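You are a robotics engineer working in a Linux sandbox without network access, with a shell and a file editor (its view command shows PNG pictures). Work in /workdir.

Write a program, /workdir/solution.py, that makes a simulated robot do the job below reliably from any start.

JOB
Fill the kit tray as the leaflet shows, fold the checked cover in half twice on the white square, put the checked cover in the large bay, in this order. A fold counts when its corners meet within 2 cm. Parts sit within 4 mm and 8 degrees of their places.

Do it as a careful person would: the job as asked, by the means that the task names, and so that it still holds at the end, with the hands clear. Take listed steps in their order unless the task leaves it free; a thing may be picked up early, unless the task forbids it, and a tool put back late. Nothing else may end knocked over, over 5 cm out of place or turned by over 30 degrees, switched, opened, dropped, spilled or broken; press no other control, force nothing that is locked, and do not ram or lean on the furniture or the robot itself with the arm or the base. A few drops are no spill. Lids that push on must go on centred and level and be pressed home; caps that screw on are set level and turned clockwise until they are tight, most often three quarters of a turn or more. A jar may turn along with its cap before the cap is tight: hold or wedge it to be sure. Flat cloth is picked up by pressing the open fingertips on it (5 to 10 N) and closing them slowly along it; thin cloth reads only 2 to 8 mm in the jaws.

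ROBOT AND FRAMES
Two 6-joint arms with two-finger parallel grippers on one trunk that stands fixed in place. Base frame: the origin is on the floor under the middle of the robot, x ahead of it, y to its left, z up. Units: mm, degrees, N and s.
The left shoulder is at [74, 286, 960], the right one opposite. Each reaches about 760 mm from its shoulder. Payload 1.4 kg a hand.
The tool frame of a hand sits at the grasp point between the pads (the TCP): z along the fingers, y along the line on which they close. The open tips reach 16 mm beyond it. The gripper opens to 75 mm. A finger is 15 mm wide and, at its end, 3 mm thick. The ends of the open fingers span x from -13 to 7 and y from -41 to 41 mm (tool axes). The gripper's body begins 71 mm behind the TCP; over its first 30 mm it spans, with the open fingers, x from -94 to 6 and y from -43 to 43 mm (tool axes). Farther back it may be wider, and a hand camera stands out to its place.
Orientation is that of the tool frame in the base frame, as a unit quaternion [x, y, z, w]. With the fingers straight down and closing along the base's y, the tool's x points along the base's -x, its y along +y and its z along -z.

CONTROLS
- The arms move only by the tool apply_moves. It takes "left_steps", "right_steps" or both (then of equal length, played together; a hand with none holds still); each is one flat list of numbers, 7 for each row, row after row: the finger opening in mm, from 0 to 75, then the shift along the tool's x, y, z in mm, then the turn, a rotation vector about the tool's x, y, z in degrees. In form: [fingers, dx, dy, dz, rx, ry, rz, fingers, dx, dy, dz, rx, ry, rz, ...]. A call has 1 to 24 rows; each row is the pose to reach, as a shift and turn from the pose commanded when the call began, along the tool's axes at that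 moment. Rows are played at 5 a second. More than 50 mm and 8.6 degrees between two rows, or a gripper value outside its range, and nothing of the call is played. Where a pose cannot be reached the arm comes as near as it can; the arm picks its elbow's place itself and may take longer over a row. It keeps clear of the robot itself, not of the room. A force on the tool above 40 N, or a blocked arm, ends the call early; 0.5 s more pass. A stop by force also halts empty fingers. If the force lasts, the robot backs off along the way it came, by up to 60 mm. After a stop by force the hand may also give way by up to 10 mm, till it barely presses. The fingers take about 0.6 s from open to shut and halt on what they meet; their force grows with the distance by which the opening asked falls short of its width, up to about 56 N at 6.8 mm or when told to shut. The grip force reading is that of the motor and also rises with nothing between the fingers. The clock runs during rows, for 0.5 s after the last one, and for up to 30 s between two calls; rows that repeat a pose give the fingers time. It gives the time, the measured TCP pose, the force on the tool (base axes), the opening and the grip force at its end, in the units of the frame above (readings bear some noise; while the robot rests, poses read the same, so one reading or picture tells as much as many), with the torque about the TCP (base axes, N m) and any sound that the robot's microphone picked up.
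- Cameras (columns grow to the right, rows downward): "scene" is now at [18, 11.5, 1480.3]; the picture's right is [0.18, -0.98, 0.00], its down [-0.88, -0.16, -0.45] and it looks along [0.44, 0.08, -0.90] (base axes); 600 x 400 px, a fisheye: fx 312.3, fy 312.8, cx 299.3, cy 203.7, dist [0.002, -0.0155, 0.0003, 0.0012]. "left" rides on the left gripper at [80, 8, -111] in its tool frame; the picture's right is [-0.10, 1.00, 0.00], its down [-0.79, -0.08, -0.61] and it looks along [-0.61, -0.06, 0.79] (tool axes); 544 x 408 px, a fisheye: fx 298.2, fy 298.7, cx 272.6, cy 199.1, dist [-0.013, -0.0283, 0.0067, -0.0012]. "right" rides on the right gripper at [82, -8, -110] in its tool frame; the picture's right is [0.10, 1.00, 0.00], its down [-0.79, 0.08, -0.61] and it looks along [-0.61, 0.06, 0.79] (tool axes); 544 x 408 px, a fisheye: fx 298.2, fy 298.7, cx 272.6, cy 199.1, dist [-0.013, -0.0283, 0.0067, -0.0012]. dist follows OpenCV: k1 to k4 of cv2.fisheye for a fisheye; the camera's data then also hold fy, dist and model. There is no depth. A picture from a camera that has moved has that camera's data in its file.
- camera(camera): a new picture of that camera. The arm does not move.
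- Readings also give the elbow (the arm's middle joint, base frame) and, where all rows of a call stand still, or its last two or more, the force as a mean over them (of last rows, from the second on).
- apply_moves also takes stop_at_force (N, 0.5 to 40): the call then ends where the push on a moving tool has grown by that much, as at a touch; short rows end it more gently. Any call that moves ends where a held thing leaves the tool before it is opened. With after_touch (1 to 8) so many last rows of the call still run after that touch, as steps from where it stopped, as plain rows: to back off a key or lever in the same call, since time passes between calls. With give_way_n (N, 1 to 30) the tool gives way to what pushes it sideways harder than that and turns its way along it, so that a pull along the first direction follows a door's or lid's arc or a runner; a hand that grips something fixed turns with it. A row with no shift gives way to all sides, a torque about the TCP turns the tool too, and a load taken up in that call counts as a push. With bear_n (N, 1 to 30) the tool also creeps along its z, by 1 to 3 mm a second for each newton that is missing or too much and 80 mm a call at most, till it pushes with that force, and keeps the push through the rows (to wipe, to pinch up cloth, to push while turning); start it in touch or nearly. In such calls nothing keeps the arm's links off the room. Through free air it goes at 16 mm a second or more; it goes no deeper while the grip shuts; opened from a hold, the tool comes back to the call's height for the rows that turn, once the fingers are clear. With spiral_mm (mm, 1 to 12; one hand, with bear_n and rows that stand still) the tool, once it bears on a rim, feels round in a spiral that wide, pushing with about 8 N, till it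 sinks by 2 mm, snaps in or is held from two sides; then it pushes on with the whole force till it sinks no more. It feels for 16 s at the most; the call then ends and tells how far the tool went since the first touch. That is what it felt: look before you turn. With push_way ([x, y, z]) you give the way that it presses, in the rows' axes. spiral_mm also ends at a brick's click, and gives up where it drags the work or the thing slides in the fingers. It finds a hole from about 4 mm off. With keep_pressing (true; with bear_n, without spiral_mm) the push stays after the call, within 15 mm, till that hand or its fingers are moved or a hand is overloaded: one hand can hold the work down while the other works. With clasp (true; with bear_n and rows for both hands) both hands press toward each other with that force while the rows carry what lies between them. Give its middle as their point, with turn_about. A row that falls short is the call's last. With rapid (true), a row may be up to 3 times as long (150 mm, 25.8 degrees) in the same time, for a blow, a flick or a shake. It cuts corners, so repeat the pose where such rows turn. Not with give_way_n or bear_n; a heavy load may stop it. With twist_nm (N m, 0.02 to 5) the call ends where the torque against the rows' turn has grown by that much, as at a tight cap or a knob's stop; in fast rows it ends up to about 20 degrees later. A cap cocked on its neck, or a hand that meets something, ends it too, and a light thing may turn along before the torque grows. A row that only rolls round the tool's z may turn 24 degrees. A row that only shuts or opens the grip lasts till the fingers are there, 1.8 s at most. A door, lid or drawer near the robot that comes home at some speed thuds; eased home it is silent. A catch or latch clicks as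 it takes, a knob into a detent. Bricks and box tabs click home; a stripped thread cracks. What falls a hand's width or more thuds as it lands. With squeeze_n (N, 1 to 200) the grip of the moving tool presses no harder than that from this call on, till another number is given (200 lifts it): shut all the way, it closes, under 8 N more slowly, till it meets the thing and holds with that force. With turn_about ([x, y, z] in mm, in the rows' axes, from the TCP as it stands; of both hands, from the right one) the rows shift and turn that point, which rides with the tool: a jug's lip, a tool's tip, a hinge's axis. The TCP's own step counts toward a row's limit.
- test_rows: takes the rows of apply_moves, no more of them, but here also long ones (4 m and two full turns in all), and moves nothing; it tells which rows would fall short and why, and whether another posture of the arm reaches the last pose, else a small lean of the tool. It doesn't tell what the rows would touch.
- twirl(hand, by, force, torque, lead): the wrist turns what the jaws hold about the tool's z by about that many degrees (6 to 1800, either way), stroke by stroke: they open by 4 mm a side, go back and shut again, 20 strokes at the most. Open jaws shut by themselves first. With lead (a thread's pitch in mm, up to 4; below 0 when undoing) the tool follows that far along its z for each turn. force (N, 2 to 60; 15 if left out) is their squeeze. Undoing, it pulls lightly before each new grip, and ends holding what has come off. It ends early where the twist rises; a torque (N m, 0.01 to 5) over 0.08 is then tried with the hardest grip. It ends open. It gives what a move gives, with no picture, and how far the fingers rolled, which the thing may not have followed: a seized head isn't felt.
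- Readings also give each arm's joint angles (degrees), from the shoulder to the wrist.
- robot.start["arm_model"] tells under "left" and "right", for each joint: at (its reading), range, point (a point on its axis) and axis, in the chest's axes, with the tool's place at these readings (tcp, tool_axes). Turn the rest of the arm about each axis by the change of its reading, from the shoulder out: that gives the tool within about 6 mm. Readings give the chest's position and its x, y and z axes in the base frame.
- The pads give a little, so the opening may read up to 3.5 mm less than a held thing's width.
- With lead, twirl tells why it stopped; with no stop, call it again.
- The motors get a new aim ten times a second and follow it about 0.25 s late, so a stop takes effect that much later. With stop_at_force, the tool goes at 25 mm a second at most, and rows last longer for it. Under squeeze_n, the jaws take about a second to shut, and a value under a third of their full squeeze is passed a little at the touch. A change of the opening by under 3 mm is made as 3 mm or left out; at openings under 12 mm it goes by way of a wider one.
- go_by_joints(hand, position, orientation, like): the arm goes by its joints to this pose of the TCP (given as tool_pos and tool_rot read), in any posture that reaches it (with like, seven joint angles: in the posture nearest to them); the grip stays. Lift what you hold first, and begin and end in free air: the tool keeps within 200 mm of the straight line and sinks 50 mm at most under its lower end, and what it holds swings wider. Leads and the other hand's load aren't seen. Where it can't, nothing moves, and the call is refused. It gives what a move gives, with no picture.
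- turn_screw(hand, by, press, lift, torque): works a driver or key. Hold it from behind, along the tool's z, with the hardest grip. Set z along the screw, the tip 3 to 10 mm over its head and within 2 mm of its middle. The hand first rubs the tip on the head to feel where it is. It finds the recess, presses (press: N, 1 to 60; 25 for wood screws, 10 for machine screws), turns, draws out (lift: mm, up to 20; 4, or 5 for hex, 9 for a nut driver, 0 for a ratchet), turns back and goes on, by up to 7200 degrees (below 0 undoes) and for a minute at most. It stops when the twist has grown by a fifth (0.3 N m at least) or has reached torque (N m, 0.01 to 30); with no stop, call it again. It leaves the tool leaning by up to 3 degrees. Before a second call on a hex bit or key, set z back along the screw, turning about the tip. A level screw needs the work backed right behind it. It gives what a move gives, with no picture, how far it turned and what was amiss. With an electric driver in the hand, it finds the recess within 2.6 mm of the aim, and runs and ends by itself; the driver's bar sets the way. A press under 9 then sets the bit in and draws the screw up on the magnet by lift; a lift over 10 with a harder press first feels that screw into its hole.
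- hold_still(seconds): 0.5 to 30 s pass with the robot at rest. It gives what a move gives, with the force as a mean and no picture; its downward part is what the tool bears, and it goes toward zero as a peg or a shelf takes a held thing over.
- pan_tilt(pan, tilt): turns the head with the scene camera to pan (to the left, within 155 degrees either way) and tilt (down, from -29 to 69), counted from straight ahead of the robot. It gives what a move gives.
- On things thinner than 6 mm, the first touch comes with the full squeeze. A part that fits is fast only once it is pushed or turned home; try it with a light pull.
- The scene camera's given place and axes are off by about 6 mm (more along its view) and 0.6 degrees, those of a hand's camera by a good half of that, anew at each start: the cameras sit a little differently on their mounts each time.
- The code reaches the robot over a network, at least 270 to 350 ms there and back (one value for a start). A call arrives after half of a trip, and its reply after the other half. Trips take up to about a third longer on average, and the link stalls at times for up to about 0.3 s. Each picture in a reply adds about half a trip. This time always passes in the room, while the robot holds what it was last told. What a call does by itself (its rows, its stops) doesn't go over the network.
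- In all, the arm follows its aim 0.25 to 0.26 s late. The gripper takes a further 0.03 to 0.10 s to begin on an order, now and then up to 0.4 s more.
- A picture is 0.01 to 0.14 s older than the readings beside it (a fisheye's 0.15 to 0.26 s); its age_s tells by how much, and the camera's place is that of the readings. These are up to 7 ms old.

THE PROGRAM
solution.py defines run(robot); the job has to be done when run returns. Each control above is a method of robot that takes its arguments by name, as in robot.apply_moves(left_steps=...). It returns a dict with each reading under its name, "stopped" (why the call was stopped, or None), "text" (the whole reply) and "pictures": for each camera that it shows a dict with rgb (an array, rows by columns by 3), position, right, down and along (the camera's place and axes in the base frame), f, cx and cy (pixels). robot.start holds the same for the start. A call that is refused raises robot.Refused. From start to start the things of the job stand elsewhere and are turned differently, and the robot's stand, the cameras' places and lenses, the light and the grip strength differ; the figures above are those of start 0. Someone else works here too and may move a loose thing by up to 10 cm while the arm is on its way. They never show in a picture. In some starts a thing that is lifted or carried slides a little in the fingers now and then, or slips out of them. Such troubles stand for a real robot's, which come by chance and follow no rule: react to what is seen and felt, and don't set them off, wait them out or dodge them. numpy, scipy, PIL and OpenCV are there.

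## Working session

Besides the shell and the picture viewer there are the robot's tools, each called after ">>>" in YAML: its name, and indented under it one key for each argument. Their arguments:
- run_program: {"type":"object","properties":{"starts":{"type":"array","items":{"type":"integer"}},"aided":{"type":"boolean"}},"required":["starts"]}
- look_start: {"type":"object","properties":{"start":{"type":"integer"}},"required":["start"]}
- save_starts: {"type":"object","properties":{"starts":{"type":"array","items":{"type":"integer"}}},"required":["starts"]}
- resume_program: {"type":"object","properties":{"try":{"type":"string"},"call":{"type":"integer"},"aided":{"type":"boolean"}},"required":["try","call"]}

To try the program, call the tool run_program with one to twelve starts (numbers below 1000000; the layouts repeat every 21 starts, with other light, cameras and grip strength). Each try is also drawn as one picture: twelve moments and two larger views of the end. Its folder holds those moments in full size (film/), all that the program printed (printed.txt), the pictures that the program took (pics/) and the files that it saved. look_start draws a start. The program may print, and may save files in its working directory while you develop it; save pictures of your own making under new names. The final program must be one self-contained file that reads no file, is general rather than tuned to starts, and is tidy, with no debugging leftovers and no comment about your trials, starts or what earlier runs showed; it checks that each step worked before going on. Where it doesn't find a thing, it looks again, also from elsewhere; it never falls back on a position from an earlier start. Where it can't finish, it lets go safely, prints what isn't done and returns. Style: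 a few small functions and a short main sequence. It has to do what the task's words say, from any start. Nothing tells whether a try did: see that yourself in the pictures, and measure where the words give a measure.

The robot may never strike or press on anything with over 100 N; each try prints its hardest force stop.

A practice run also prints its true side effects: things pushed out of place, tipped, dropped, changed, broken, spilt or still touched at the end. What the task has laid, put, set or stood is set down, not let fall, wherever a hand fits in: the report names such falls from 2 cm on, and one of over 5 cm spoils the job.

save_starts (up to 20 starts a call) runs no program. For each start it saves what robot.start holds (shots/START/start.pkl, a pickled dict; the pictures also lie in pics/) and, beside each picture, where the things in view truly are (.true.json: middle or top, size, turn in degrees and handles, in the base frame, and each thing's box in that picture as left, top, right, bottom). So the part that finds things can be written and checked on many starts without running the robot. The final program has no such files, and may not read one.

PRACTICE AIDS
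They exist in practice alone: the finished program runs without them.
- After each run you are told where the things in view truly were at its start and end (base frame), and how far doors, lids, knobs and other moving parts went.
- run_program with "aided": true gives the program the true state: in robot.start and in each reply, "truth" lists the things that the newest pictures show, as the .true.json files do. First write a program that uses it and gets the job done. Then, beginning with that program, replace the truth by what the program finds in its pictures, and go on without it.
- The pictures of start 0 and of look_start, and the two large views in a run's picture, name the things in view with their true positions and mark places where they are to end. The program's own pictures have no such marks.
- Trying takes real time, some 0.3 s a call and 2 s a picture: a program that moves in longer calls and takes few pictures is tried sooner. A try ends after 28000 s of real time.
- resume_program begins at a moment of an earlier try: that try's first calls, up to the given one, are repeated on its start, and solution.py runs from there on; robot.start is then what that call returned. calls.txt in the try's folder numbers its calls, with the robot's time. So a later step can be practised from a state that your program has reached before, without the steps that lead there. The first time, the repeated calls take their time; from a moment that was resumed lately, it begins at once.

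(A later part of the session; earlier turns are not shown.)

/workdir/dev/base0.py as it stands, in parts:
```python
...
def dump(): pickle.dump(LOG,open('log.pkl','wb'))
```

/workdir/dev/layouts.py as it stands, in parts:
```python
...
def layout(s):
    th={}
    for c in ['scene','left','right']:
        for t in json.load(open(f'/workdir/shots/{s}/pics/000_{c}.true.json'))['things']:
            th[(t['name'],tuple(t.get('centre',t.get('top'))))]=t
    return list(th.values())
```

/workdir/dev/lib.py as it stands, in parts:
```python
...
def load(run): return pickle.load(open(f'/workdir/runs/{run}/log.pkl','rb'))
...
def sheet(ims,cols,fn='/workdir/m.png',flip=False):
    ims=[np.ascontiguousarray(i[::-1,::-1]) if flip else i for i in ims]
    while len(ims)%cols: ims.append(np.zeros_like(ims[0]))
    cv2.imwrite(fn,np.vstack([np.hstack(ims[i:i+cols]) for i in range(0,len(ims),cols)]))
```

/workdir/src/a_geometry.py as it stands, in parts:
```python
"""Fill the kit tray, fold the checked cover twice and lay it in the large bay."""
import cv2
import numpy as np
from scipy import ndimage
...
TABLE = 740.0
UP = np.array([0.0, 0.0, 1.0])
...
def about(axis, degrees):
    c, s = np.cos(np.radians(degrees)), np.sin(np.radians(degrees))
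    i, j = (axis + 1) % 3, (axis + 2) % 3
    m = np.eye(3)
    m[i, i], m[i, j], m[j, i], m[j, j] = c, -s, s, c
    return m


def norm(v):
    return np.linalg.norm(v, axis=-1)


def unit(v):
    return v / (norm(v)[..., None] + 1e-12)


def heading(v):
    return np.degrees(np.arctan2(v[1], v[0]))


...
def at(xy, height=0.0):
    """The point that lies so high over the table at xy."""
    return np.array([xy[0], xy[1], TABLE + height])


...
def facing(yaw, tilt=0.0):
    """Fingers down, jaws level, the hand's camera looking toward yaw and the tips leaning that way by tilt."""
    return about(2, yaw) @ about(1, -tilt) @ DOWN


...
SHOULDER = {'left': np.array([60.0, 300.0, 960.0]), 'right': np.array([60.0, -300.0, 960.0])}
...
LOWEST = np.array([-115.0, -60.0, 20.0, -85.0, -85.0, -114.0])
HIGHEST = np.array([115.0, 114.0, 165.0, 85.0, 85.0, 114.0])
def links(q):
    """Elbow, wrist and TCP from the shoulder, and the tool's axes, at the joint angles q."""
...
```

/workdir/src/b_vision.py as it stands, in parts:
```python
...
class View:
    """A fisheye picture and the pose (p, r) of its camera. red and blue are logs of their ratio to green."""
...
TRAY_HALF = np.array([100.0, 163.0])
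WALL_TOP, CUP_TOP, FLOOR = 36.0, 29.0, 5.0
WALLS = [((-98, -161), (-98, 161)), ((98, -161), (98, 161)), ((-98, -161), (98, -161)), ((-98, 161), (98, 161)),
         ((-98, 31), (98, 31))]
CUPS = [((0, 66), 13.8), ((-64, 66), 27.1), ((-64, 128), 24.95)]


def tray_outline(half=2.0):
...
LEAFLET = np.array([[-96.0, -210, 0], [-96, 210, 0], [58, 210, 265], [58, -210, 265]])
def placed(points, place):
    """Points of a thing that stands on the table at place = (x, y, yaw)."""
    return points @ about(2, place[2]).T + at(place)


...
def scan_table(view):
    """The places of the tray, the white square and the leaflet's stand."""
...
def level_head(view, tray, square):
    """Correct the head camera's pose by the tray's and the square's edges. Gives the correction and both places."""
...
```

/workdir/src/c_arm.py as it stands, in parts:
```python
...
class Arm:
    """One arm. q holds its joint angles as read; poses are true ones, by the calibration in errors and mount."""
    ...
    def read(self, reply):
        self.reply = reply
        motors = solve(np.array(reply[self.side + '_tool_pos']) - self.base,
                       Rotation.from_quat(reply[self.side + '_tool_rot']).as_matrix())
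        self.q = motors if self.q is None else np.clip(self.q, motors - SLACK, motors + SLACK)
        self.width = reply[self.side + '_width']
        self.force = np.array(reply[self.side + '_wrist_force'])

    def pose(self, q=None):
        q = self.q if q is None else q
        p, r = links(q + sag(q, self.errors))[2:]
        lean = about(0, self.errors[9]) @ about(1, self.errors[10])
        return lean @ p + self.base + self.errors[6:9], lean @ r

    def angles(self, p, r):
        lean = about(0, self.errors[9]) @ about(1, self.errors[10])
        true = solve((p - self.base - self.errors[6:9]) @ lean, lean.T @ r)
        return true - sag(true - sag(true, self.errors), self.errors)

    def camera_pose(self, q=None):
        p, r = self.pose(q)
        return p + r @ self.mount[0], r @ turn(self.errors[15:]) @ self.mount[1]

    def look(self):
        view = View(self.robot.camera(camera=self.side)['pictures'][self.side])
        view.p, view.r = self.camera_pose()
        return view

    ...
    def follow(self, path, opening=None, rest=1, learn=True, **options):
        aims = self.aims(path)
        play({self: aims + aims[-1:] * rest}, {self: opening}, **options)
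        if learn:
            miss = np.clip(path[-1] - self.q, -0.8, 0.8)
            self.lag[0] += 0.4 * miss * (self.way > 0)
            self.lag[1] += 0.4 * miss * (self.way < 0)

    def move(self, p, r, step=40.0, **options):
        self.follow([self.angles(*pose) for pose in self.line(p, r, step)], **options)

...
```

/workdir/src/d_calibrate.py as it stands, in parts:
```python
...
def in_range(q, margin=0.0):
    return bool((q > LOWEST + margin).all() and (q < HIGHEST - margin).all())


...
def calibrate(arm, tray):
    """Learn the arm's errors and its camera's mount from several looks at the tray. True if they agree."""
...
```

```bash
cd /workdir; cat src/c_arm.py src/d_calibrate.py; cat dev/lib.py dev/layouts.py dev/mont.py
```

```text
# ---------------------------------------------------------------- the arms

SLACK = np.array([0.145, 0.055, 0.015, 0.03, 0.06, 0.05])
# Joint offsets, shoulder shift, shoulder lean, sag and the camera's turn on its mount: as is usual, and how unsure.
USUAL_ERRORS = np.array([0] * 6 + [0, 0, 7] + [-0.1, -0.9] + [0.6] * 4 + [0] * 3, float)
ERROR_SPREAD = np.array([1, 1, 1, 3.5, 3.5, 3.5] + [15, 12, 5] + [0.35, 0.5] + [0.2] * 4 + [0.3] * 3)


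def sag(q, errors):
    """How far each link truly stands from its motor's angle."""
    elbow, wrist, p, r = links(q)
    out = unit(wrist * [1, 1, 0])
    hand = p + r @ [-44, 0, -90]
    pitched = about(2, q[0]) @ about(1, q[1] + q[2] + q[3] - 180)
    load = [(0.25 * elbow + 0.4 * wrist + 0.35 * hand) @ out / 400, (0.55 * wrist + 0.45 * hand - elbow) @ out / 300,
            (hand - wrist) @ out / 100, np.cross(UP, hand - wrist + 74 * pitched[:, 2]) @ pitched[:, 0] / 100]
    return errors[:6] + np.array([0, *errors[11:15] * load, 0])


class Arm:
    """One arm. q holds its joint angles as read; poses are true ones, by the calibration in errors and mount."""

    def __init__(self, robot, side):
        self.robot, self.side, self.base = robot, side, SHOULDER[side]
        self.errors = USUAL_ERRORS.copy()
        self.lag = np.zeros((2, 6))
        self.opening, self.q = 75.0, None
        self.read(robot.start)
        self.sent = p, r = links(self.q)[2:]
        view = View(robot.start['pictures'][side])
        self.mount = (view.p - self.base - p) @ r, r.T @ view.r

    def read(self, reply):
        self.reply = reply
        motors = solve(np.array(reply[self.side + '_tool_pos']) - self.base,
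                       Rotation.from_quat(reply[self.side + '_tool_rot']).as_matrix())
        self.q = motors if self.q is None else np.clip(self.q, motors - SLACK, motors + SLACK)
        self.width = reply[self.side + '_width']
        self.force = np.array(reply[self.side + '_wrist_force'])

    def pose(self, q=None):
        q = self.q if q is None else q
        p, r = links(q + sag(q, self.errors))[2:]
        lean = about(0, self.errors[9]) @ about(1, self.errors[10])
        return lean @ p + self.base + self.errors[6:9], lean @ r

    def angles(self, p, r):
        lean = about(0, self.errors[9]) @ about(1, self.errors[10])
        true = solve((p - self.base - self.errors[6:9]) @ lean, lean.T @ r)
        return true - sag(true - sag(true, self.errors), self.errors)

    def camera_pose(self, q=None):
        p, r = self.pose(q)
        return p + r @ self.mount[0], r @ turn(self.errors[15:]) @ self.mount[1]

    def look(self):
        view = View(self.robot.camera(camera=self.side)['pictures'][self.side])
        view.p, view.r = self.camera_pose()
        return view

    def line(self, p, r, step=40.0):
        p0, r0 = self.pose()
        spin = turn_of(r0.T @ r)
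        n = int(max(1, np.ceil(norm(p - p0) / step), np.ceil(norm(spin) / 6)))
        return [(p0 + (p - p0) * k / n, r0 @ turn(spin * k / n)) for k in range(1, n + 1)]

    def friction(self, q, way):
        """How far ahead of q each joint has to be aimed to move that way."""
        reach = norm(links(q)[2][:2])
        half = np.array([0.4, 0.42 + 0.00225 * reach, 0.87, 0.82, 0.82, 0.79])
        learnt = np.where(way > 0, self.lag[0], np.where(way < 0, self.lag[1], self.lag.mean(0)))
        return way * (half + SLACK) - [0, 0.15, 0.25, 0, 0, 0] + learnt

    def aims(self, path):
        """The joint angles to command so that the joints, which stick, follow the path."""
        held, ways = self.q, []
        for q in path:
            ways.append(np.sign(q - held) * (abs(q - held) > 0.12))
            held = np.where(ways[-1] != 0, q, held)
        for order in (1, -1):
            last = np.zeros(6)
            for way in ways[::order]:
                last = way[:] = np.where(way != 0, way, last)
        self.way = ways[-1]
        return [q + self.friction(q, way) for q, way in zip(path, ways)]

    def follow(self, path, opening=None, rest=1, learn=True, **options):
        aims = self.aims(path)
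        play({self: aims + aims[-1:] * rest}, {self: opening}, **options)
        if learn:
            miss = np.clip(path[-1] - self.q, -0.8, 0.8)
            self.lag[0] += 0.4 * miss * (self.way > 0)
            self.lag[1] += 0.4 * miss * (self.way < 0)

    def move(self, p, r, step=40.0, **options):
        self.follow([self.angles(*pose) for pose in self.line(p, r, step)], **options)

    def jump(self, p, r):
        p, r = links(self.angles(p, r))[2:]
        self.read(self.robot.go_by_joints(hand=self.side, position=(p + self.base).tolist(),
                                          orientation=Rotation.from_matrix(r).as_quat().tolist()))
        self.sent = p, r


def play(aims, openings, **options):
    """Send the arms' aims, of equal count, as rows; steps that are too long for a row are divided."""
    arms = list(aims)
    rows = {arm: [] for arm in arms}
    last = {arm: arm.sent for arm in arms}
    for k in range(len(aims[arms[0]])):
        goal = {arm: links(aims[arm][k])[2:] for arm in arms}
        spin = {arm: turn_of(last[arm][1].T @ goal[arm][1]) for arm in arms}
        n = int(max(max(norm(goal[arm][0] - last[arm][0]) / 49, norm(spin[arm]) / 8.4) for arm in arms)) + 1
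        for arm in arms:
            opening = openings.get(arm)
            if opening is not None:
                arm.opening = float(opening[min(k, len(opening) - 1)] if np.ndim(opening) else opening)
            p, r = last[arm]
            rows[arm] += [(p + (goal[arm][0] - p) * i / n, r @ turn(spin[arm] * i / n), arm.opening)
                          for i in range(1, n + 1)]
        last = goal
    for first in range(0, len(rows[arms[0]]), 24):
        steps = {}
        for arm in arms:
            p0, r0 = arm.sent
            chunk = rows[arm][first:first + 24]
            steps[arm.side + '_steps'] = [float(x) for p, r, opening in chunk
                                          for x in (opening, *(p - p0) @ r0, *turn_of(r0.T @ r))]
            arm.sent = chunk[-1][:2]
        reply = arms[0].robot.apply_moves(**steps, **options)
        for arm in arms:
            arm.read(reply)
        if reply['stopped']:
            break
    return reply


# ---------------------------------------------------------------- calibration

def in_range(q, margin=0.0):
    return bool((q > LOWEST + margin).all() and (q < HIGHEST - margin).all())


def lookouts(arm, tray, count=9):
    """Joint angles, as unlike as can be, from which the hand's camera sees the tray from a safe height."""
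    dice = np.random.default_rng(0)
    options = []
    for _ in range(1500):
        r = facing(dice.uniform(-120, 120), dice.uniform(-10, 35)) @ about(0, dice.uniform(-12, 12))
        camera = placed(np.array([0, 50, 20]), tray) - r @ [-0.45, 0, 0.89] * dice.uniform(200, 380)
        p = camera - r @ arm.mount[0]
        farthest = tray[0] + (200 if p[1] < tray[1] - 80 else 110)
        if 875 < p[2] < 1050 and 270 < p[0] < farthest and camera[0] > 220 and camera[2] > 905:
            options.append(arm.angles(p, r))
    options = np.array([q for q in options if in_range(q, 12)])
    scaled = options * [2.5, 1, 1, 0.7, 0.7, 0.4]
    chosen = [norm(scaled - scaled.mean(0)).argmin()]
    while len(chosen) < count:
        chosen.append(norm(scaled[:, None] - scaled[chosen]).min(1).argmax())
    route = [chosen.pop(0)]
    while chosen:
        route.append(chosen.pop(norm(options[chosen] - options[route[-1]]).argmin()))
    return options[route]


def fit_errors(arm, sights, tray):
    """Set the arm's errors so that its camera sees the tray where it did. Gives the misses, in mm."""
    def misses(errors):
        arm.errors = errors
        rows = []
        for q, (p, r) in sights:
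            camera, axes = arm.camera_pose(q)
            rows.append([*camera + axes @ p - at(tray), *5 * turn_of(axes @ r @ about(2, -tray[2]))])
        return np.array(rows)
    fit = least_squares(lambda e: np.concatenate([misses(e).ravel() / 0.7, (e - USUAL_ERRORS) / ERROR_SPREAD]),
                        arm.errors, loss='soft_l1', x_scale=ERROR_SPREAD, ftol=1e-4)
    return norm(misses(fit.x))


def unhidden(view):
    usable = ~grow(dark(view), 3)
    usable[:3] = usable[-3:] = usable[:, :3] = usable[:, -3:] = False
    return usable


def calibrate(arm, tray):
    """Learn the arm's errors and its camera's mount from several looks at the tray. True if they agree."""
    sights, shots = [], []
    for q in lookouts(arm, tray):
        arm.travel(q, rest=3)
        view = arm.look()
        shots.append(view.rgb)
        p, r, share, count = search_tray(view, view.own(at(tray)), view.r.T @ about(2, tray[2]), unhidden(view))
        if share > 0.6 and count > 200:
            sights.append((arm.q, (p, r)))
            fit_errors(arm, sights, tray)
    view.light = blur(np.percentile(shots, 75, axis=0).max(2), 0.7)
    mount, share = fit_mount(view, *arm.mount, 75.0)
    if len(sights) < 6 or share < 0.6:
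        return False
    arm.mount = mount, arm.mount[1]
    return np.sort(fit_errors(arm, sights, tray))[-2] < 3.5
import glob,pickle,sys,time,json
for _f in sorted(glob.glob('/workdir/src/[a-y]_*.py')): exec(compile(open(_f).read(),_f,'exec'))
np.set_printoptions(precision=2,suppress=True,linewidth=200)
def load(run): return pickle.load(open(f'/workdir/runs/{run}/log.pkl','rb'))
def draw(view,pts,col=(0,255,0),im=None,k=2):
    if im is None: im=cv2.resize(view.rgb.astype(np.uint8)[...,::-1],None,fx=k,fy=k,interpolation=cv2.INTER_CUBIC)
    for u in np.reshape(pts,(-1,2)): cv2.circle(im,tuple(int(round(c)) for c in ((u+.5)*k-.5)*4),3,col,-1,cv2.LINE_AA,2)
    return im
def sheet(ims,cols,fn='/workdir/m.png',flip=False):
    ims=[np.ascontiguousarray(i[::-1,::-1]) if flip else i for i in ims]
    while len(ims)%cols: ims.append(np.zeros_like(ims[0]))
    cv2.imwrite(fn,np.vstack([np.hstack(ims[i:i+cols]) for i in range(0,len(ims),cols)]))
import json,pickle,numpy as np
def layout(s):
    th={}
    for c in ['scene','left','right']:
        for t in json.load(open(f'/workdir/shots/{s}/pics/000_{c}.true.json'))['things']:
            th[(t['name'],tuple(t.get('centre',t.get('top'))))]=t
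    return list(th.values())
import sys,cv2,numpy as np
def mont(ims,cols,out='/workdir/m.png'):
    h=max(i.shape[0] for i in ims); w=max(i.shape[1] for i in ims)
    ims=[cv2.copyMakeBorder(i,0,h-i.shape[0],0,w-i.shape[1],0) for i in ims]
    while len(ims)%cols: ims.append(ims[0]*0)
    cv2.imwrite(out,np.vstack([np.hstack(ims[i:i+cols]) for i in range(0,len(ims),cols)]))
if __name__=='__main__':
    cols,sc=int(sys.argv[1]),float(sys.argv[2]); ims=[]
    for f in sys.argv[3:]:
        i=cv2.imread(f)
        if f.endswith(('left.png','right.png')): i=i[::-1,::-1]
        i=cv2.resize(i,None,fx=sc,fy=sc,interpolation=cv2.INTER_CUBIC if sc>1 else cv2.INTER_AREA)
        cv2.putText(i,'/'.join(f.split('/')[-3::2]),(3,12),0,0.4,(0,255,255),1)
        ims.append(i)
    mont(ims,cols)
```

```bash
cd /workdir; sed -n '/^def run/,$p' solution.py; cat dev/plot.py; python3 -c "
import sys; sys.path.insert(0,'dev')
from layouts import *
import pprint
for t in layout(0): print(t)
"; ls runs/012_start4 runs/012_start4/film
```

```text
def run(robot):
    L,R=Arm(robot,'left'),Arm(robot,'right'); LOG=[]
    rng=np.random.default_rng(int(abs(robot.start['left_tool_pos'][0])*10))
    def park(A):
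        s=1 if A.side=='left' else -1
        A.move(np.array([230,s*600,1000.]),facing(s*50))
    for A in (L,R): A.jump(*A.pose()); park(A)
    robot.pan_tilt(pan=0,tilt=60); robot.hold_still(seconds=1)
    r=robot.camera(camera='scene'); LOG.append(dict(side='scene',pic=r['pictures']['scene'],truth=r['truth']))
    tray=np.array([t for t in r['truth'] if t['name']=='large bay'][0]['top'])+[0,65,13]
    errs=[]
    for A in (R,L):
        for i in range(36):
            while True:
                yaw=rng.uniform(-120,120); tilt=rng.uniform(-25,30); rot=facing(yaw,tilt)@about(0,rng.uniform(-20,20))
                look=tray+[rng.uniform(-60,60),rng.uniform(-40,140),0]
                d=rot@unit(np.array([-.45,0,.89])); cam=look-d*rng.uniform(190,420); p=cam-rot@[81,0,-110]
                q=A.angles(p,rot)
                if p[2]>870 and p[2]<1080 and 270<p[0]<tray[0]+(230 if p[1]<tray[1] else 120) and cam[0]>220 and cam[2]>900 and (q>LOWEST+3).all() and (q<HIGHEST-3).all() and q[2]>30: break
            p0,r0=A.pose(); q0=A.q
            n=int(abs(q-q0).max()/6)+1
            path=[q0+(q-q0)*k/n for k in range(1,n+1)]
            if min(links(x)[2][2] for x in path)+960<865: continue
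            A.follow(path,rest=3,opening=[75,75,50,30][i%4]); e1=A.pose()[0]-p; way=A.way.copy()
            if i%2:
                A.move(p,rot,rest=2); e2=A.pose()[0]-p; A.move(p,rot,rest=2); errs.append([norm(e1),norm(e2),norm(A.pose()[0]-p)])
            if 'short' in A.reply['text'] or A.reply['stopped']: print(A.reply['text'][:200]); A.jump(*A.pose())
            r=robot.camera(camera=A.side)
            LOG.append(dict(side=A.side,pic=r['pictures'][A.side],truth=r['truth'],q=A.q,way=way,aim=solve(*A.sent),w=A.width,settled=i%2))
        A.move(np.array([300,A.base[1],1000.]),facing(0),opening=75); park(A); print(A.lag)
    print(np.array(errs).T)
    pickle.dump(LOG,open('log.pkl','wb'))
import numpy as np, cv2
COL=[(0,0,220),(0,150,0),(220,0,0),(0,150,200),(160,0,160),(0,0,0)]
def plot(series,title='',w=320,h=240,xl=None,yl=None,line=False):
    im=np.full((h,w,3),255,np.uint8)
    X=np.concatenate([np.ravel(s[0]) for s in series]); Y=np.concatenate([np.ravel(s[1]) for s in series])
    xl=xl or (X.min(),X.max()); yl=yl or (Y.min(),Y.max())
    px=lambda x:int(30+(x-xl[0])/(xl[1]-xl[0]+1e-9)*(w-40)); py=lambda y:int(h-18-(y-yl[0])/(yl[1]-yl[0]+1e-9)*(h-36))
    for lim,ax in((xl,0),(yl,1)):
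        st=10**np.floor(np.log10((lim[1]-lim[0]+1e-9)/3)); st*=[1,2,5][int((lim[1]-lim[0])/st>8)+int((lim[1]-lim[0])/st>16)]
        for v in np.arange(np.ceil(lim[0]/st),np.floor(lim[1]/st)+1)*st:
            c=(150,)*3 if abs(v)<1e-9 else (225,)*3
            if ax==0: cv2.line(im,(px(v),18),(px(v),h-18),c,1); cv2.putText(im,'%g'%round(v,4),(px(v)-8,h-4),0,.33,(0,0,0),1)
            else: cv2.line(im,(30,py(v)),(w-10,py(v)),c,1); cv2.putText(im,'%g'%round(v,4),(0,py(v)+3),0,.33,(0,0,0),1)
    for i,s in enumerate(series):
        pts=[(px(x),py(y)) for x,y in zip(s[0],s[1])]
        for p in pts: cv2.circle(im,p,2,COL[i%6],-1)
        if line: cv2.polylines(im,[np.array(pts)],False,COL[i%6],1)
    cv2.putText(im,title,(32,12),0,.4,(0,0,0),1); return im
def grid(ims,cols,fn='/workdir/m.png'):
    ims=list(ims)
    while len(ims)%cols: ims.append(np.full_like(ims[0],255))
    cv2.imwrite(fn,np.vstack([np.hstack(ims[i:i+cols]) for i in range(0,len(ims),cols)]))
{'name': 'thread spool', 'centre': [560.0, -173.0, 768.0], 'size': [34.0, 34.0, 56.0], 'yaw': -54.0, 'tilt': 0, 'foot_top_z': [740.0, 796.0]}
{'name': 'thread spool', 'centre': [661.0, -327.0, 768.0], 'size': [34.0, 34.0, 56.0], 'yaw': 97.0, 'tilt': 0, 'foot_top_z': [740.0, 796.0], 'box': [324, 287, 346, 318]}
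{'name': 'braid reel', 'centre': [413.0, -484.0, 760.0], 'size': [50.0, 50.0, 40.0], 'yaw': 20.0, 'tilt': 0, 'foot_top_z': [740.0, 780.0], 'box': [249, 183, 283, 226]}
{'name': 'needle tube', 'centre': [553.0, -472.0, 769.0], 'size': [23.0, 23.0, 58.0], 'yaw': 164.0, 'tilt': 0, 'foot_top_z': [740.0, 798.0], 'box': [262, 256, 277, 288]}
{'name': 'button tin', 'centre': [705.0, -253.0, 760.0], 'size': [44.0, 44.0, 40.0], 'yaw': 84.0, 'tilt': 0, 'foot_top_z': [740.0, 780.0]}
{'name': 'pincushion', 'centre': [580.0, -78.0, 763.0], 'size': [48.0, 48.0, 45.0], 'yaw': 54.0, 'tilt': 0, 'foot_top_z': [740.0, 785.0], 'box': [441, 254, 457, 273]}
{'name': 'checked cover', 'centre': [456.0, 142.0, 741.0], 'corners': [[339.0, 331.0, 741.0], [270.0, 37.0, 742.0], [564.0, -39.0, 741.0], [633.0, 256.0, 741.0]], 'top_z': 742.0, 'own_corners': [[339.0, 331.0, 741.0], [270.0, 37.0, 742.0], [564.0, -39.0, 741.0], [633.0, 256.0, 741.0]], 'lies_open': 1.0, 'box': [455, 135, 567, 275]}
{'name': 'white square', 'top': [435.0, 140.0, 740.0], 'size': [360.0, 360.0], 'yaw': -90.0}
{'name': 'large bay', 'top': [375.0, -290.0, 745.0], 'size': [186.0, 190.0], 'yaw': -90.0}
{'name': 'kit tray', 'centre': [375.0, -225.0, 758.0], 'size': [326.0, 200.0, 36.0], 'yaw': -90.0, 'tilt': 0, 'foot_top_z': [740.0, 776.0], 'box': [319, 115, 511, 240]}
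runs/012_start4:
calls.txt
film
film.png
log.pkl
pics
printed.txt
solution.py

runs/012_start4/film:
00_0s.png
01_18s.png
02_44s.png
03_70s.png
04_98s.png
05_128s.png
06_156s.png
07_202s.png
08_251s.png
09_313s.png
10_394s.png
11_471s.png
```

View /workdir/start0/pics/000_scene.png

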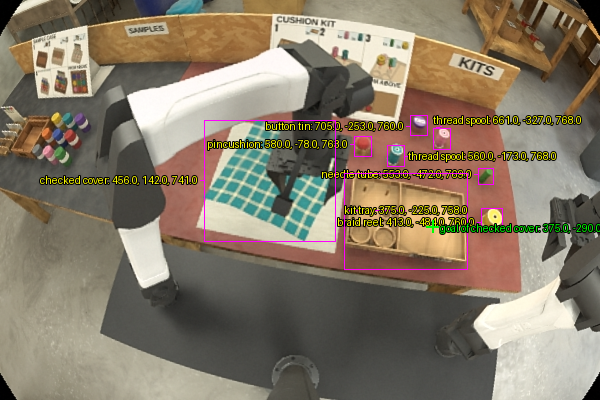

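```bash
cd /workdir; python3 -c "
import sys; sys.path.insert(0,'dev')
from layouts import *
for s in range(20):
    L=layout(s); o=[]
    sq=[t for t in L if t['name']=='white square']; c=[t for t in L if t['name']=='checked cover']
    tr=[t for t in L if t['name']=='large bay']
    print(s,'sq',sq[0]['top'][:2] if sq else None,'bay',tr[0]['top'][:2] if tr else None,'cloth',[[int(a) for a in k[:2]] for k in c[0]['own_corners']] if c else None)
    print('    ',' '.join('%s(%d,%d)'%(t['name'].split()[-1][:4],*t['centre'][:2]) for t in L if t['name'] in('thread spool','braid reel','needle tube','button tin','pincushion')), [t['name'] for t in L if t['name'] not in('thread spool','braid reel','needle tube','button tin','pincushion','white square','checked cover','large bay','kit tray')])
"; ls runs/012_start4/pics | head -5
```

```text
0 sq [435.0, 140.0] bay [375.0, -290.0] cloth [[339, 331], [270, 37], [564, -39], [633, 256]]
     spoo(560,-173) spoo(661,-327) reel(413,-484) tube(553,-472) tin(705,-253) pinc(580,-78) []
1 sq [435.0, 190.0] bay [375.0, -240.0] cloth [[303, 347], [316, 45], [620, 53], [606, 355]]
     spoo(525,-154) spoo(674,-300) reel(589,-328) tube(514,-433) tin(587,-66) pinc(568,-243) []
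2 sq [385.0, 290.0] bay [325.0, -140.0] cloth [[232, 498], [184, 200], [483, 145], [531, 444]]
     spoo(500,-15) spoo(560,-70) reel(584,31) tube(577,160) tin(470,76) pinc(583,-137) ['leaflet']
3 sq [385.0, 240.0] bay [325.0, -190.0] cloth [[196, 367], [320, 92], [599, 211], [475, 487]]
     spoo(481,-314) spoo(351,-341) reel(497,-222) tube(494,17) tin(566,-44) pinc(588,-196) ['leaflet']
4 sq [485.0, 290.0] bay [425.0, -140.0] cloth [[335, 440], [380, 141], [681, 181], [636, 480]]
     spoo(523,-292) spoo(686,64) reel(451,-308) tube(566,32) tin(634,-149) pinc(674,-22) []
5 sq [435.0, 140.0] bay [375.0, -290.0] cloth [[263, 300], [340, 8], [635, 80], [557, 372]]
     spoo(564,-360) spoo(559,-236) reel(644,-432) tube(513,-106) tin(588,-77) pinc(765,-247) []
6 sq [435.0, 190.0] bay [375.0, -240.0] cloth [[264, 358], [257, 56], [560, 42], [568, 345]]
     spoo(559,-211) spoo(596,-299) reel(437,-420) tube(599,-129) tin(521,-84) pinc(697,-375) []
7 sq [385.0, 240.0] bay [325.0, -190.0] cloth [[271, 419], [255, 118], [557, 95], [574, 397]]
     spoo(545,-240) spoo(466,-67) reel(522,-318) tube(520,-160) tin(519,18) pinc(534,-73) []
8 sq [385.0, 240.0] bay [325.0, -190.0] cloth [[231, 361], [291, 65], [589, 120], [529, 416]]
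     spoo(484,-156) spoo(568,-281) reel(417,-347) tube(513,-307) tin(575,-174) pinc(527,-58) ['leaflet']
9 sq [435.0, 140.0] bay [375.0, -290.0] cloth [[261, 311], [285, 10], [588, 28], [564, 330]]
     spoo(698,-395) spoo(553,-143) reel(395,-449) tube(520,-239) tin(634,46) pinc(612,-322) []
10 sq [385.0, 240.0] bay [325.0, -190.0] cloth [[176, 388], [221, 90], [522, 128], [477, 428]]
     spoo(523,-179) spoo(434,-399) reel(660,-300) tube(541,-315) tin(729,-153) pinc(511,-82) ['leaflet']
11 sq [335.0, 240.0] bay [275.0, -190.0] cloth [[173, 421], [214, 121], [514, 158], [475, 454]]
     spoo(639,-196) spoo(519,-168) reel(403,-370) tube(503,-116) tin(443,-10) pinc(660,-106) ['leaflet']
12 sq [385.0, 290.0] bay [325.0, -140.0] cloth [[264, 503], [188, 211], [480, 128], [556, 421]]
     spoo(482,-73) spoo(503,-225) reel(632,-142) tube(544,-22) tin(561,100) pinc(397,-339) ['leaflet']
13 sq [385.0, 140.0] bay [325.0, -290.0] cloth [[204, 300], [294, 12], [586, 97], [495, 386]]
     spoo(576,-208) spoo(577,-469) reel(551,-365) tube(566,-61) tin(493,-71) pinc(519,-291) []
14 sq [385.0, 240.0] bay [325.0, -190.0] cloth [[199, 389], [212, 87], [516, 95], [502, 397]]
     spoo(512,-164) spoo(484,-247) reel(485,-346) tube(562,44) tin(489,-38) pinc(632,-165) []
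15 sq [385.0, 240.0] bay [325.0, -190.0] cloth [[296, 445], [239, 148], [535, 85], [593, 382]]
     spoo(575,6) spoo(543,-182) reel(477,-296) tube(478,-146) tin(474,31) pinc(560,-336) ['leaflet']
16 sq [385.0, 190.0] bay [325.0, -240.0] cloth [[185, 329], [249, 34], [547, 93], [482, 389]]
     spoo(468,-37) spoo(509,-231) reel(520,-125) tube(456,-121) tin(607,-194) pinc(562,-27) []
17 sq [385.0, 140.0] bay [325.0, -290.0] cloth [[193, 301], [195, -1], [499, -5], [497, 297]]
     spoo(555,-224) spoo(519,-373) reel(643,-345) tube(512,-314) tin(506,-80) pinc(495,-177) []
18 sq [385.0, 190.0] bay [325.0, -240.0] cloth [[212, 303], [304, 16], [595, 102], [503, 390]]
     spoo(492,-81) spoo(416,-393) reel(519,-397) tube(565,-177) tin(507,-241) pinc(735,-129) []
19 sq [385.0, 240.0] bay [325.0, -190.0] cloth [[249, 434], [212, 134], [512, 91], [549, 391]]
     spoo(628,-196) spoo(565,48) reel(464,-373) tube(580,-128) tin(483,-49) pinc(494,-145) ['leaflet']
000_left.json
000_left.png
000_right.json
000_right.png
000_scene.json
```

```bash
cd /workdir; python3 - <<'E'
import sys; sys.path.insert(0,'dev')
from lib import *
ims=[]
for r in ['012_start4','012_start5','012_start12','011_start11']:
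    L=load(r); ims.append(cv2.resize(L[0]['pic']['rgb'][30:330,100:560,::-1],None,fx=1.7,fy=1.7,interpolation=cv2.INTER_CUBIC))
sheet(ims,2)
E
```

```text
Traceback (most recent call last):
  File "<stdin>", line 5, in <module>
  File "/workdir/dev/lib.py", line 4, in load
    def load(run): return pickle.load(open(f'/workdir/runs/{run}/log.pkl','rb'))
                                      ~~~~^^^^^^^^^^^^^^^^^^^^^^^^^^^^^^^^^^^^^
FileNotFoundError: [Errno 2] No such file or directory: '/workdir/runs/011_start11/log.pkl'
```

View /workdir/m.png

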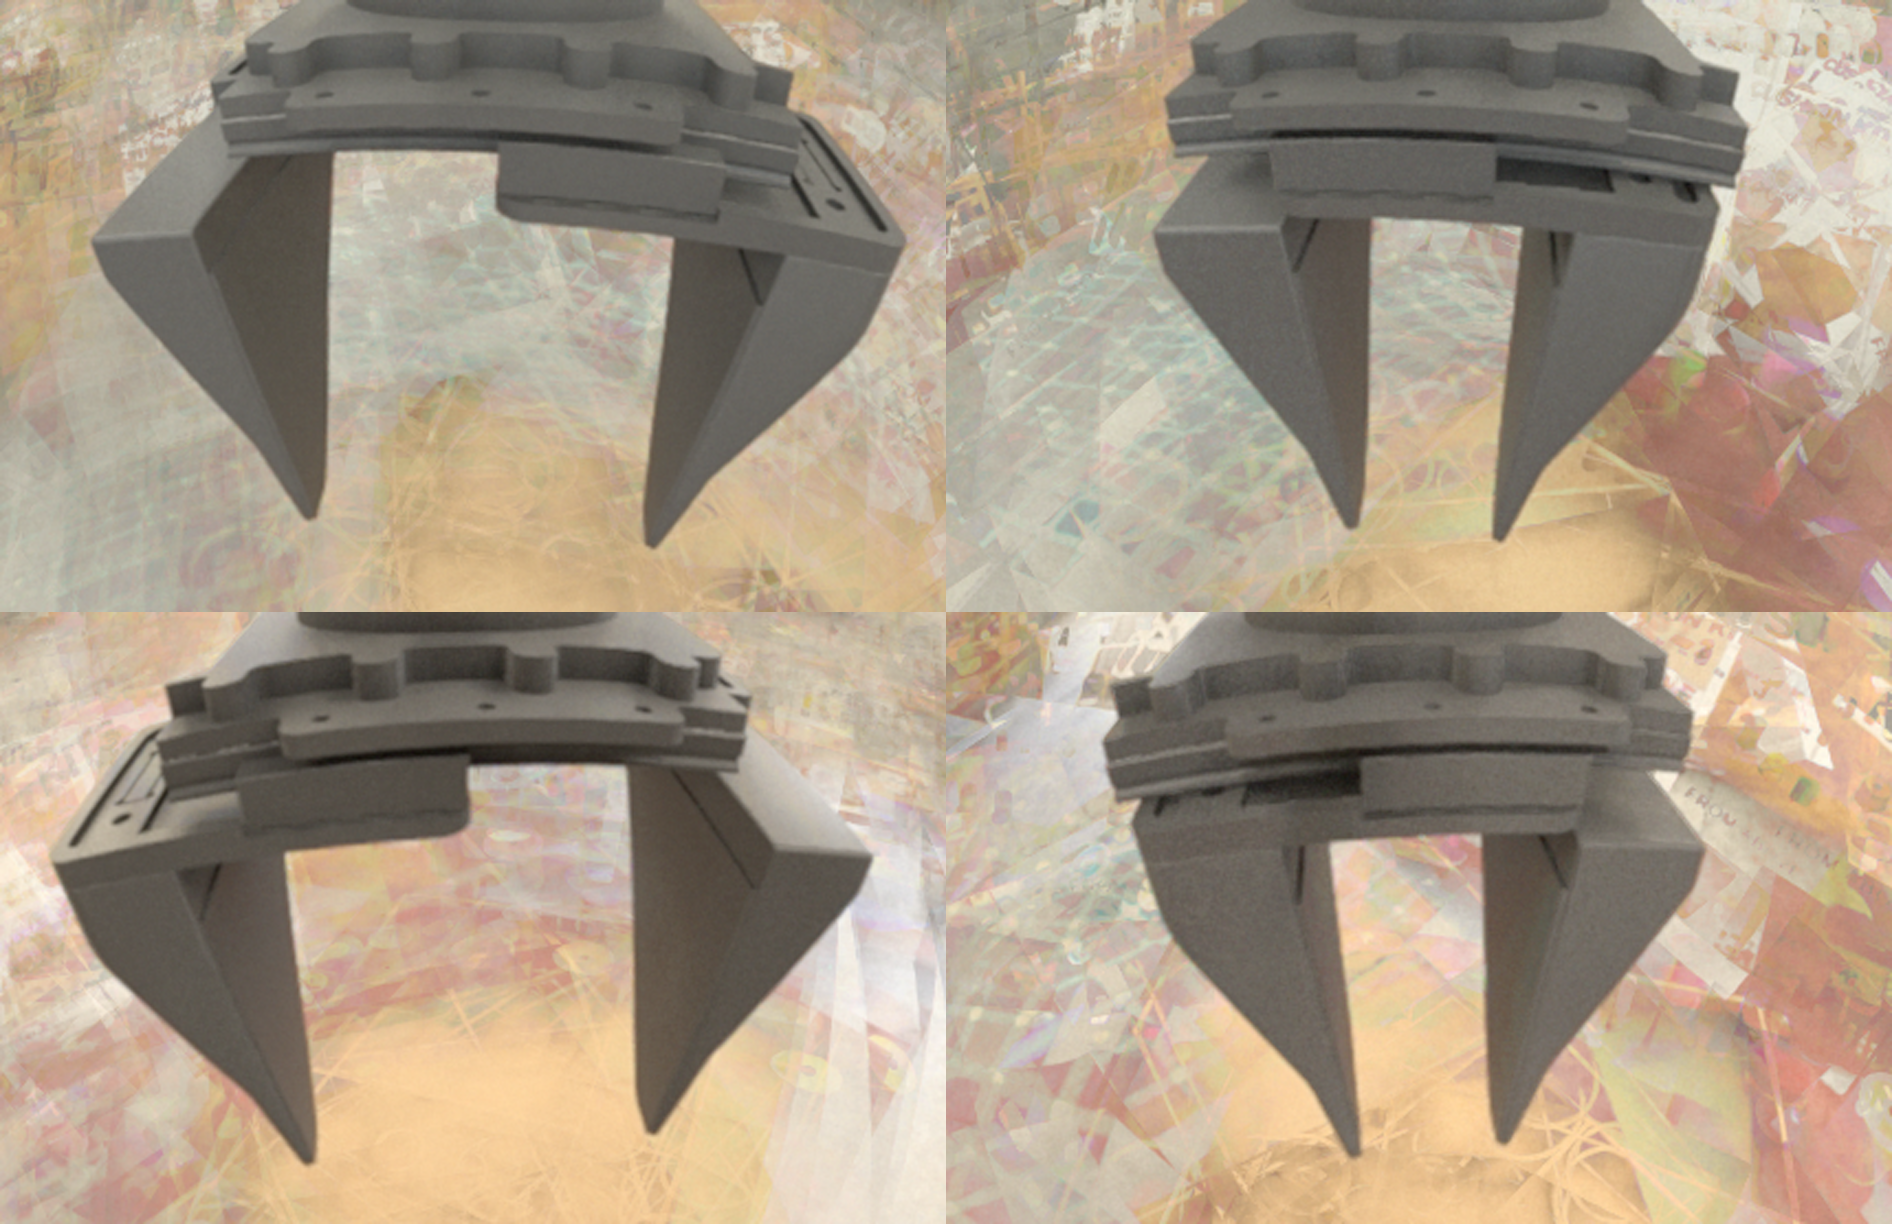

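```bash
cd /workdir; python3 - <<'E'
import sys; sys.path.insert(0,'dev')
from lib import *
ims=[]
for r in ['012_start4','012_start5','012_start12']:
    L=load(r); ims.append(cv2.resize(L[0]['pic']['rgb'][30:300,130:560,::-1],None,fx=1.7,fy=1.7,interpolation=cv2.INTER_CUBIC))
    v=View(L[0]['pic']); print(scan_table(v)); print([t for t in L[0]['truth'] if t['name']=='leaflet'])
ims.append(cv2.resize(cv2.imread('runs/012_start4/film/05_128s.png'),ims[0].shape[1::-1]))
sheet(ims,2)
E
```

```text
(array([420., -87.,   0.]), array([490., 284.,   0.]), array([843. , 134. ,   1.5]))
[]
(array([ 369., -210.,    0.]), array([436., 155.,   0.]), array([735.,  56.,  -3.]))
[]
(array([318., -75.,   0.]), array([388., 293.,   0.]), array([729., 140.,   3.]))
[]
```

View /workdir/m.png

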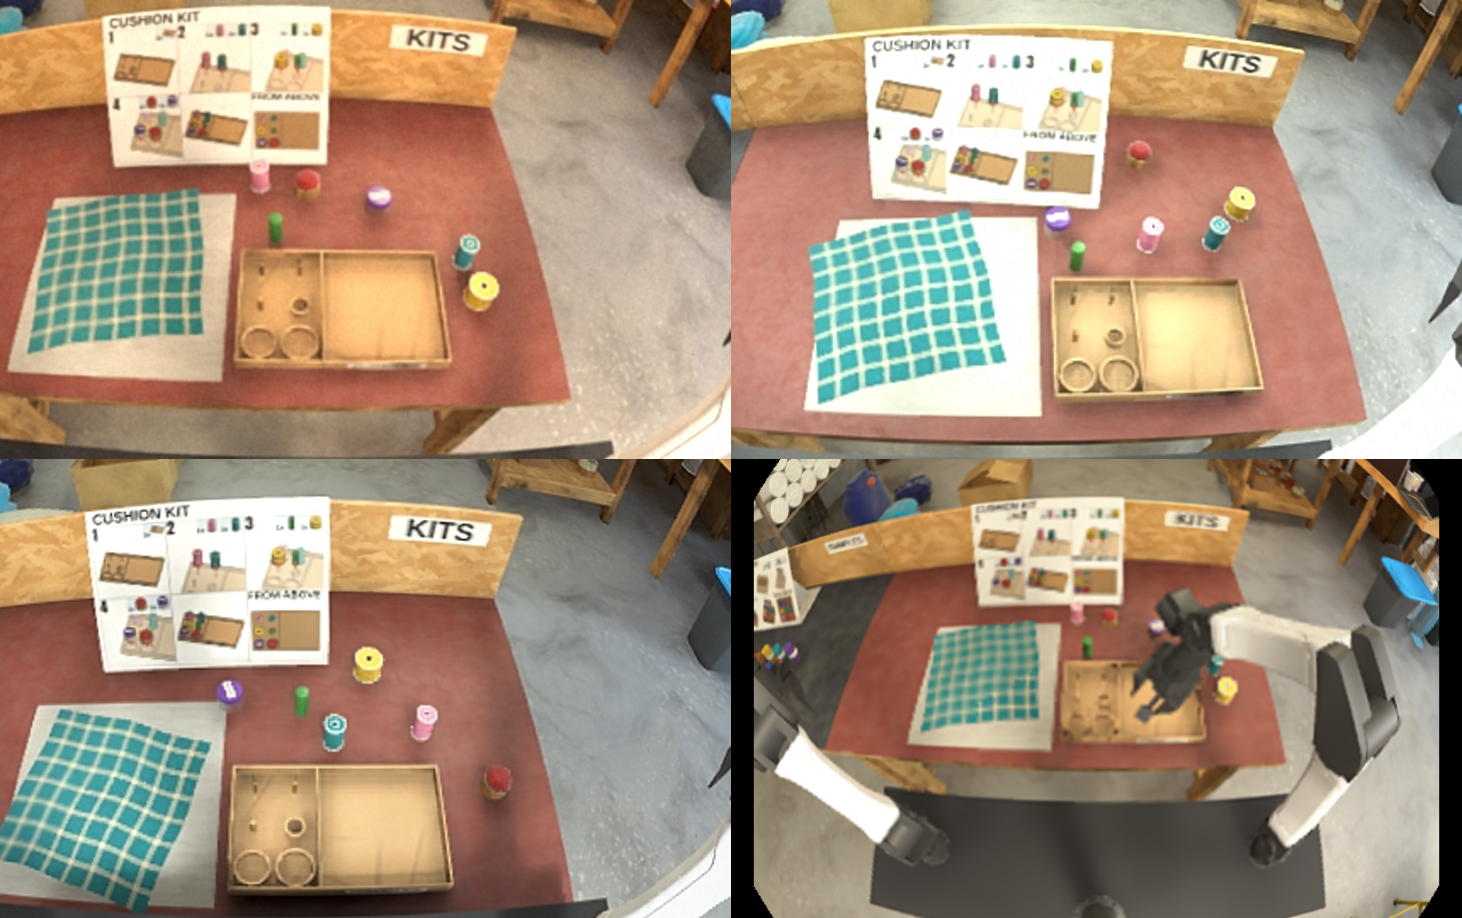

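```bash
cd /workdir; git init -q . 2>/dev/null; printf 'runs\nshots\npics\n*.png\n*.pkl\n' > .gitignore; mv src/c_arm.py src/e_arm.py; mv src/d_calibrate.py src/f_calibrate.py
cat > src/d_bench.py <<'E'


# ---------------------------------------------------------------- keeping clear

def hand_balls(opening):
    """Balls (x, y, z, radius) that cover the fingers, the gripper's body and its camera, in the tool's axes."""
    levels, back, thick = np.array([[-62, -44, -37, -13, 15.5], [-94, -94, -46, -28, -8], [20.3, 20.3, 17, 7.4, 2.8]])
    balls = [(x, side * (opening / 2 + t), z, 0) for z in (15.5, 11, 6, 0, -6, -13, -21, -29, -37, -44, -62)
             for x in np.linspace(np.interp(z, levels, back), 7, 4) for t in (0, np.interp(z, levels, thick))
             for side in (1, -1)]
    balls += [(x, y, z, 10) for x in (-84, -60, -30, -4) for y in (-33, 0, 33) for z in (-68, -95)]
    return np.array(balls + [(-44, 0, -125, 42), (-44, 0, -166, 40), (45, 0, -130, 14), (92, 0, -123, 21)], float)


class Bench:
    """What stands on the table: places (x, y, yaw) of the fixtures, and the parts by name."""

    def __init__(self):
        self.tray = self.square = self.leaflet = None
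        self.parts = {}

    def posts(self, but):
        """Upright obstacles as rows (x, y of one end, x, y of the other, radius, height)."""
        shapes = [(a, b, 2, WALL_TOP) for a, b in WALLS] + [(c, c, radius + 2, CUP_TOP) for c, radius in CUPS]
        shapes += [(c, c, 5, PEG_TOP) for c in PEGS]
        posts = [(*placed(np.array([*a, 0]), self.tray)[:2], *placed(np.array([*b, 0]), self.tray)[:2], *size)
                 for a, b, *size in shapes]
        return np.array(posts + [part.post() for name, part in self.parts.items() if name != but], float)

    def clearance(self, balls, but=None):
        """The least room that the balls leave to the table and all on it but one part."""
        points, radii = balls[:, :3] - TABLE * UP, balls[:, 3]
        room = points[:, 2]
        if self.tray is not None:
            posts = self.posts(but)
            offset, span = points[:, None, :2] - posts[:, :2], posts[:, 2:4] - posts[:, :2]
            share = np.clip((offset * span).sum(2) / ((span * span).sum(1) + 1e-9), 0, 1)
            beside, above = norm(offset - share[..., None] * span) - posts[:, 4], points[:, 2:] - posts[:, 5]
            gaps = np.where((beside > 0) & (above > 0), np.hypot(beside, above), np.maximum(beside, above))
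            own = (balls[:, :3] - at(self.leaflet)) @ about(2, self.leaflet[2])
            front = (own - LEAFLET[0]) @ unit(np.cross(LEAFLET[3] - LEAFLET[0], [0, 1, 0]))
            stand = np.max([front, abs(own[:, 1]) - LEAFLET[1, 1], own[:, 2] - LEAFLET[2, 2]], 0)
            room = np.min([room, gaps.min(1), stand - 8], 0)
        return (room - radii).min()
E
python3 - <<'E'
import re
s=open('/workdir/src/b_vision.py').read()
s=s.replace("WALL_TOP, CUP_TOP, FLOOR = 36.0, 29.0, 5.0","WALL_TOP, CUP_TOP, PEG_TOP, FLOOR = 36.0, 29.0, 40.0, 5.0")
s=s.replace("((-64, 128), 24.95)]\n","((-64, 128), 24.95)]\nPEGS = [(64, 128), (64, 66), (0, 128)]\n")
open('/workdir/src/b_vision.py','w').write(s)
s=open('/workdir/src/e_arm.py').read()
s=s.replace('''    def __init__(self, robot, side):
        self.robot, self.side, self.base = robot, side, SHOULDER[side]
''','''    def __init__(self, robot, side, bench):
        self.robot, self.side, self.bench, self.base = robot, side, bench, SHOULDER[side]
        self.load = np.zeros((0, 4))
''')
s=s.replace('''    def jump(self, p, r):''','''    def room(self, q, opening=None, but=None, loaded=True):
        """How far the arm, with its load, stays from the things on the table at the joint angles q."""
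        p, r = self.pose(q)
        balls = hand_balls(self.opening if opening is None else opening)
        balls = np.concatenate([balls, self.load]) if loaded else balls.copy()
        balls[:, :3] = balls[:, :3] @ r.T + p
        elbow, wrist = links(q)[:2]
        forearm = [(*(self.base + self.errors[6:9] + wrist + (elbow - wrist) * k), 50) for k in (0, 0.3, 0.6)]
        return self.bench.clearance(np.concatenate([balls, forearm]), but)

    def raised(self, q):
        """The same hand, higher up and not far out."""
        p, r = self.pose(q)
        out = (p - self.base) * [1, 1, 0]
        p = self.base + unit(out) * np.clip(norm(out), 300, 400) + UP * (max(p[2], TABLE + 190) - self.base[2])
        return np.clip(self.angles(p, r), LOWEST + 5, HIGHEST - 5)

    def travel(self, q, rest=1, **options):
        """Go to the joint angles q by the shortest of some ways that keeps clear of the things on the table."""
        up, over = self.raised(self.q), self.raised(q)
        wanted = min(30, self.room(self.q) - 2, self.room(q) - 2)
        ways = []
        for stops in ([q], [over, q], [up, q], [up, over, q]):
            path = [self.q]
            for stop in stops:
                path += list(np.linspace(path[-1], stop, int(abs(stop - path[-1]).max() / 4) + 2)[1:])
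            ways.append((min(map(self.room, path[1:])), path[1:]))
            if ways[-1][0] >= wanted:
                break
        self.follow(max(ways, key=lambda way: way[0])[1], rest=rest, **options)

    def park(self):
        side = np.sign(self.base[1])
        self.travel(self.angles(np.array([230, 600 * side, 1000]), facing(50 * side)))

    def settle(self, p, r, within=0.8, tries=4, **options):
        """Move to the pose, and again while the joints stick too far from it."""
        for _ in range(tries):
            self.move(p, r, rest=2, **options)
            if norm(self.pose()[0] - p) < within or self.reply['stopped']:
                break

    def jump(self, p, r):''')
s=s.replace('''def hand_balls(''','''def hand_balls(''')
open('/workdir/src/e_arm.py','w').write(s)
s=open('/workdir/src/d_bench.py').read()
s=s.replace("def hand_balls(","@lru_cache\ndef hand_balls(")
open('/workdir/src/d_bench.py','w').write(s)
s=open('/workdir/src/a_geometry.py').read()
s=s.replace("import cv2\n","from functools import lru_cache\n\nimport cv2\n")
open('/workdir/src/a_geometry.py','w').write(s)
E
cat > dev/build.sh <<'E'
#!/bin/bash
# usage: build.sh main.py
cd /workdir; cat src/[a-y]_*.py ${1:-src/z_main.py} > solution.py; python3 -m py_compile solution.py && wc -l solution.py
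E
chmod +x dev/build.sh; mkdir -p exp
cat > exp/common.py <<'E'


import pickle, time
np.set_printoptions(precision=1,suppress=True,linewidth=200)
LOG=[]
def save(): pickle.dump(LOG,open('log.pkl','wb'))
def shot(robot,cam,**kw):
    r=robot.camera(camera=cam); LOG.append(dict(side=cam,pic=r['pictures'][cam],truth=r.get('truth'),**kw)); return r
def tlist(r,name): return [t for t in r['truth'] if t['name']==name]
def setup(robot,sides=('right','left'),true_frame=False):
    bench=Bench(); arms={s:Arm(robot,s,bench) for s in ('left','right')}
    for A in arms.values(): A.jump(*A.pose()); A.park()
    robot.pan_tilt(pan=0,tilt=60); robot.hold_still(seconds=1)
    r=shot(robot,'scene',what='first'); v=View(r['pictures']['scene'])
    tray,square,bench.leaflet=scan_table(v)
    x,bench.tray,bench.square=level_head(v,tray,square)
    T=np.array([*(np.array(tlist(r,'large bay')[0]['top'][:2])+[0,65]),0])
    print('tray',bench.tray-T,'square',bench.square[:2]-tlist(r,'white square')[0]['top'][:2],bench.square[2].round(1))
    if true_frame: bench.tray=T
    for s in sides:
        ok=calibrate(arms[s],bench.tray); arms[s].park(); print(s,ok,arms[s].errors)
    return bench,arms,r,T,x
E
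cat > exp/collect.py <<'E'
def run(robot):
    bench,arms,r,T,x=setup(robot)
    LOG[0].update(fix=x,tray=bench.tray,square=bench.square,leaflet=bench.leaflet,T=T)
    for t in r['truth']:
        if t['name'] not in ('thread spool','braid reel','needle tube','button tin','pincushion'): continue
        c=placed(np.array([*(np.array(t['centre'][:2])-T[:2]),0]),bench.tray)
        A=min(arms.values(),key=lambda A:norm((c-A.base)[:2])-(80 if A.side=='right' else 0))
        d=(c-A.base); h=t['size'][2]
        for tilt in range(15,61,5):
            rot=facing(heading(d),tilt); p=c+UP*(h-5)
            if in_range(A.angles(p,rot),2): break
        for back,up in ((90,40),(45,15)):
            q=A.angles(p-rot[:,2]*back+UP*up,rot)
            if A.room(q)<10 or not in_range(q): print('skip',t['name'],round(A.room(q))); continue
            A.travel(q,rest=3); v=A.look.__self__; cp,cr=A.camera_pose()
            shot(robot,A.side,what='part',cam=(cp,cr),pose=A.pose(),c=c,t=t,tilt=tilt,mount=A.mount)
            if 'short' in A.reply['text'] or A.reply['stopped']: print(A.reply['text'][:200]); A.jump(*A.pose())
        A.move(p-rot[:,2]*100+UP*80,rot); A.park()
    save()
E
cat exp/common.py exp/collect.py > /tmp/m.py; dev/build.sh /tmp/m.py
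```

```text
733 solution.py
```

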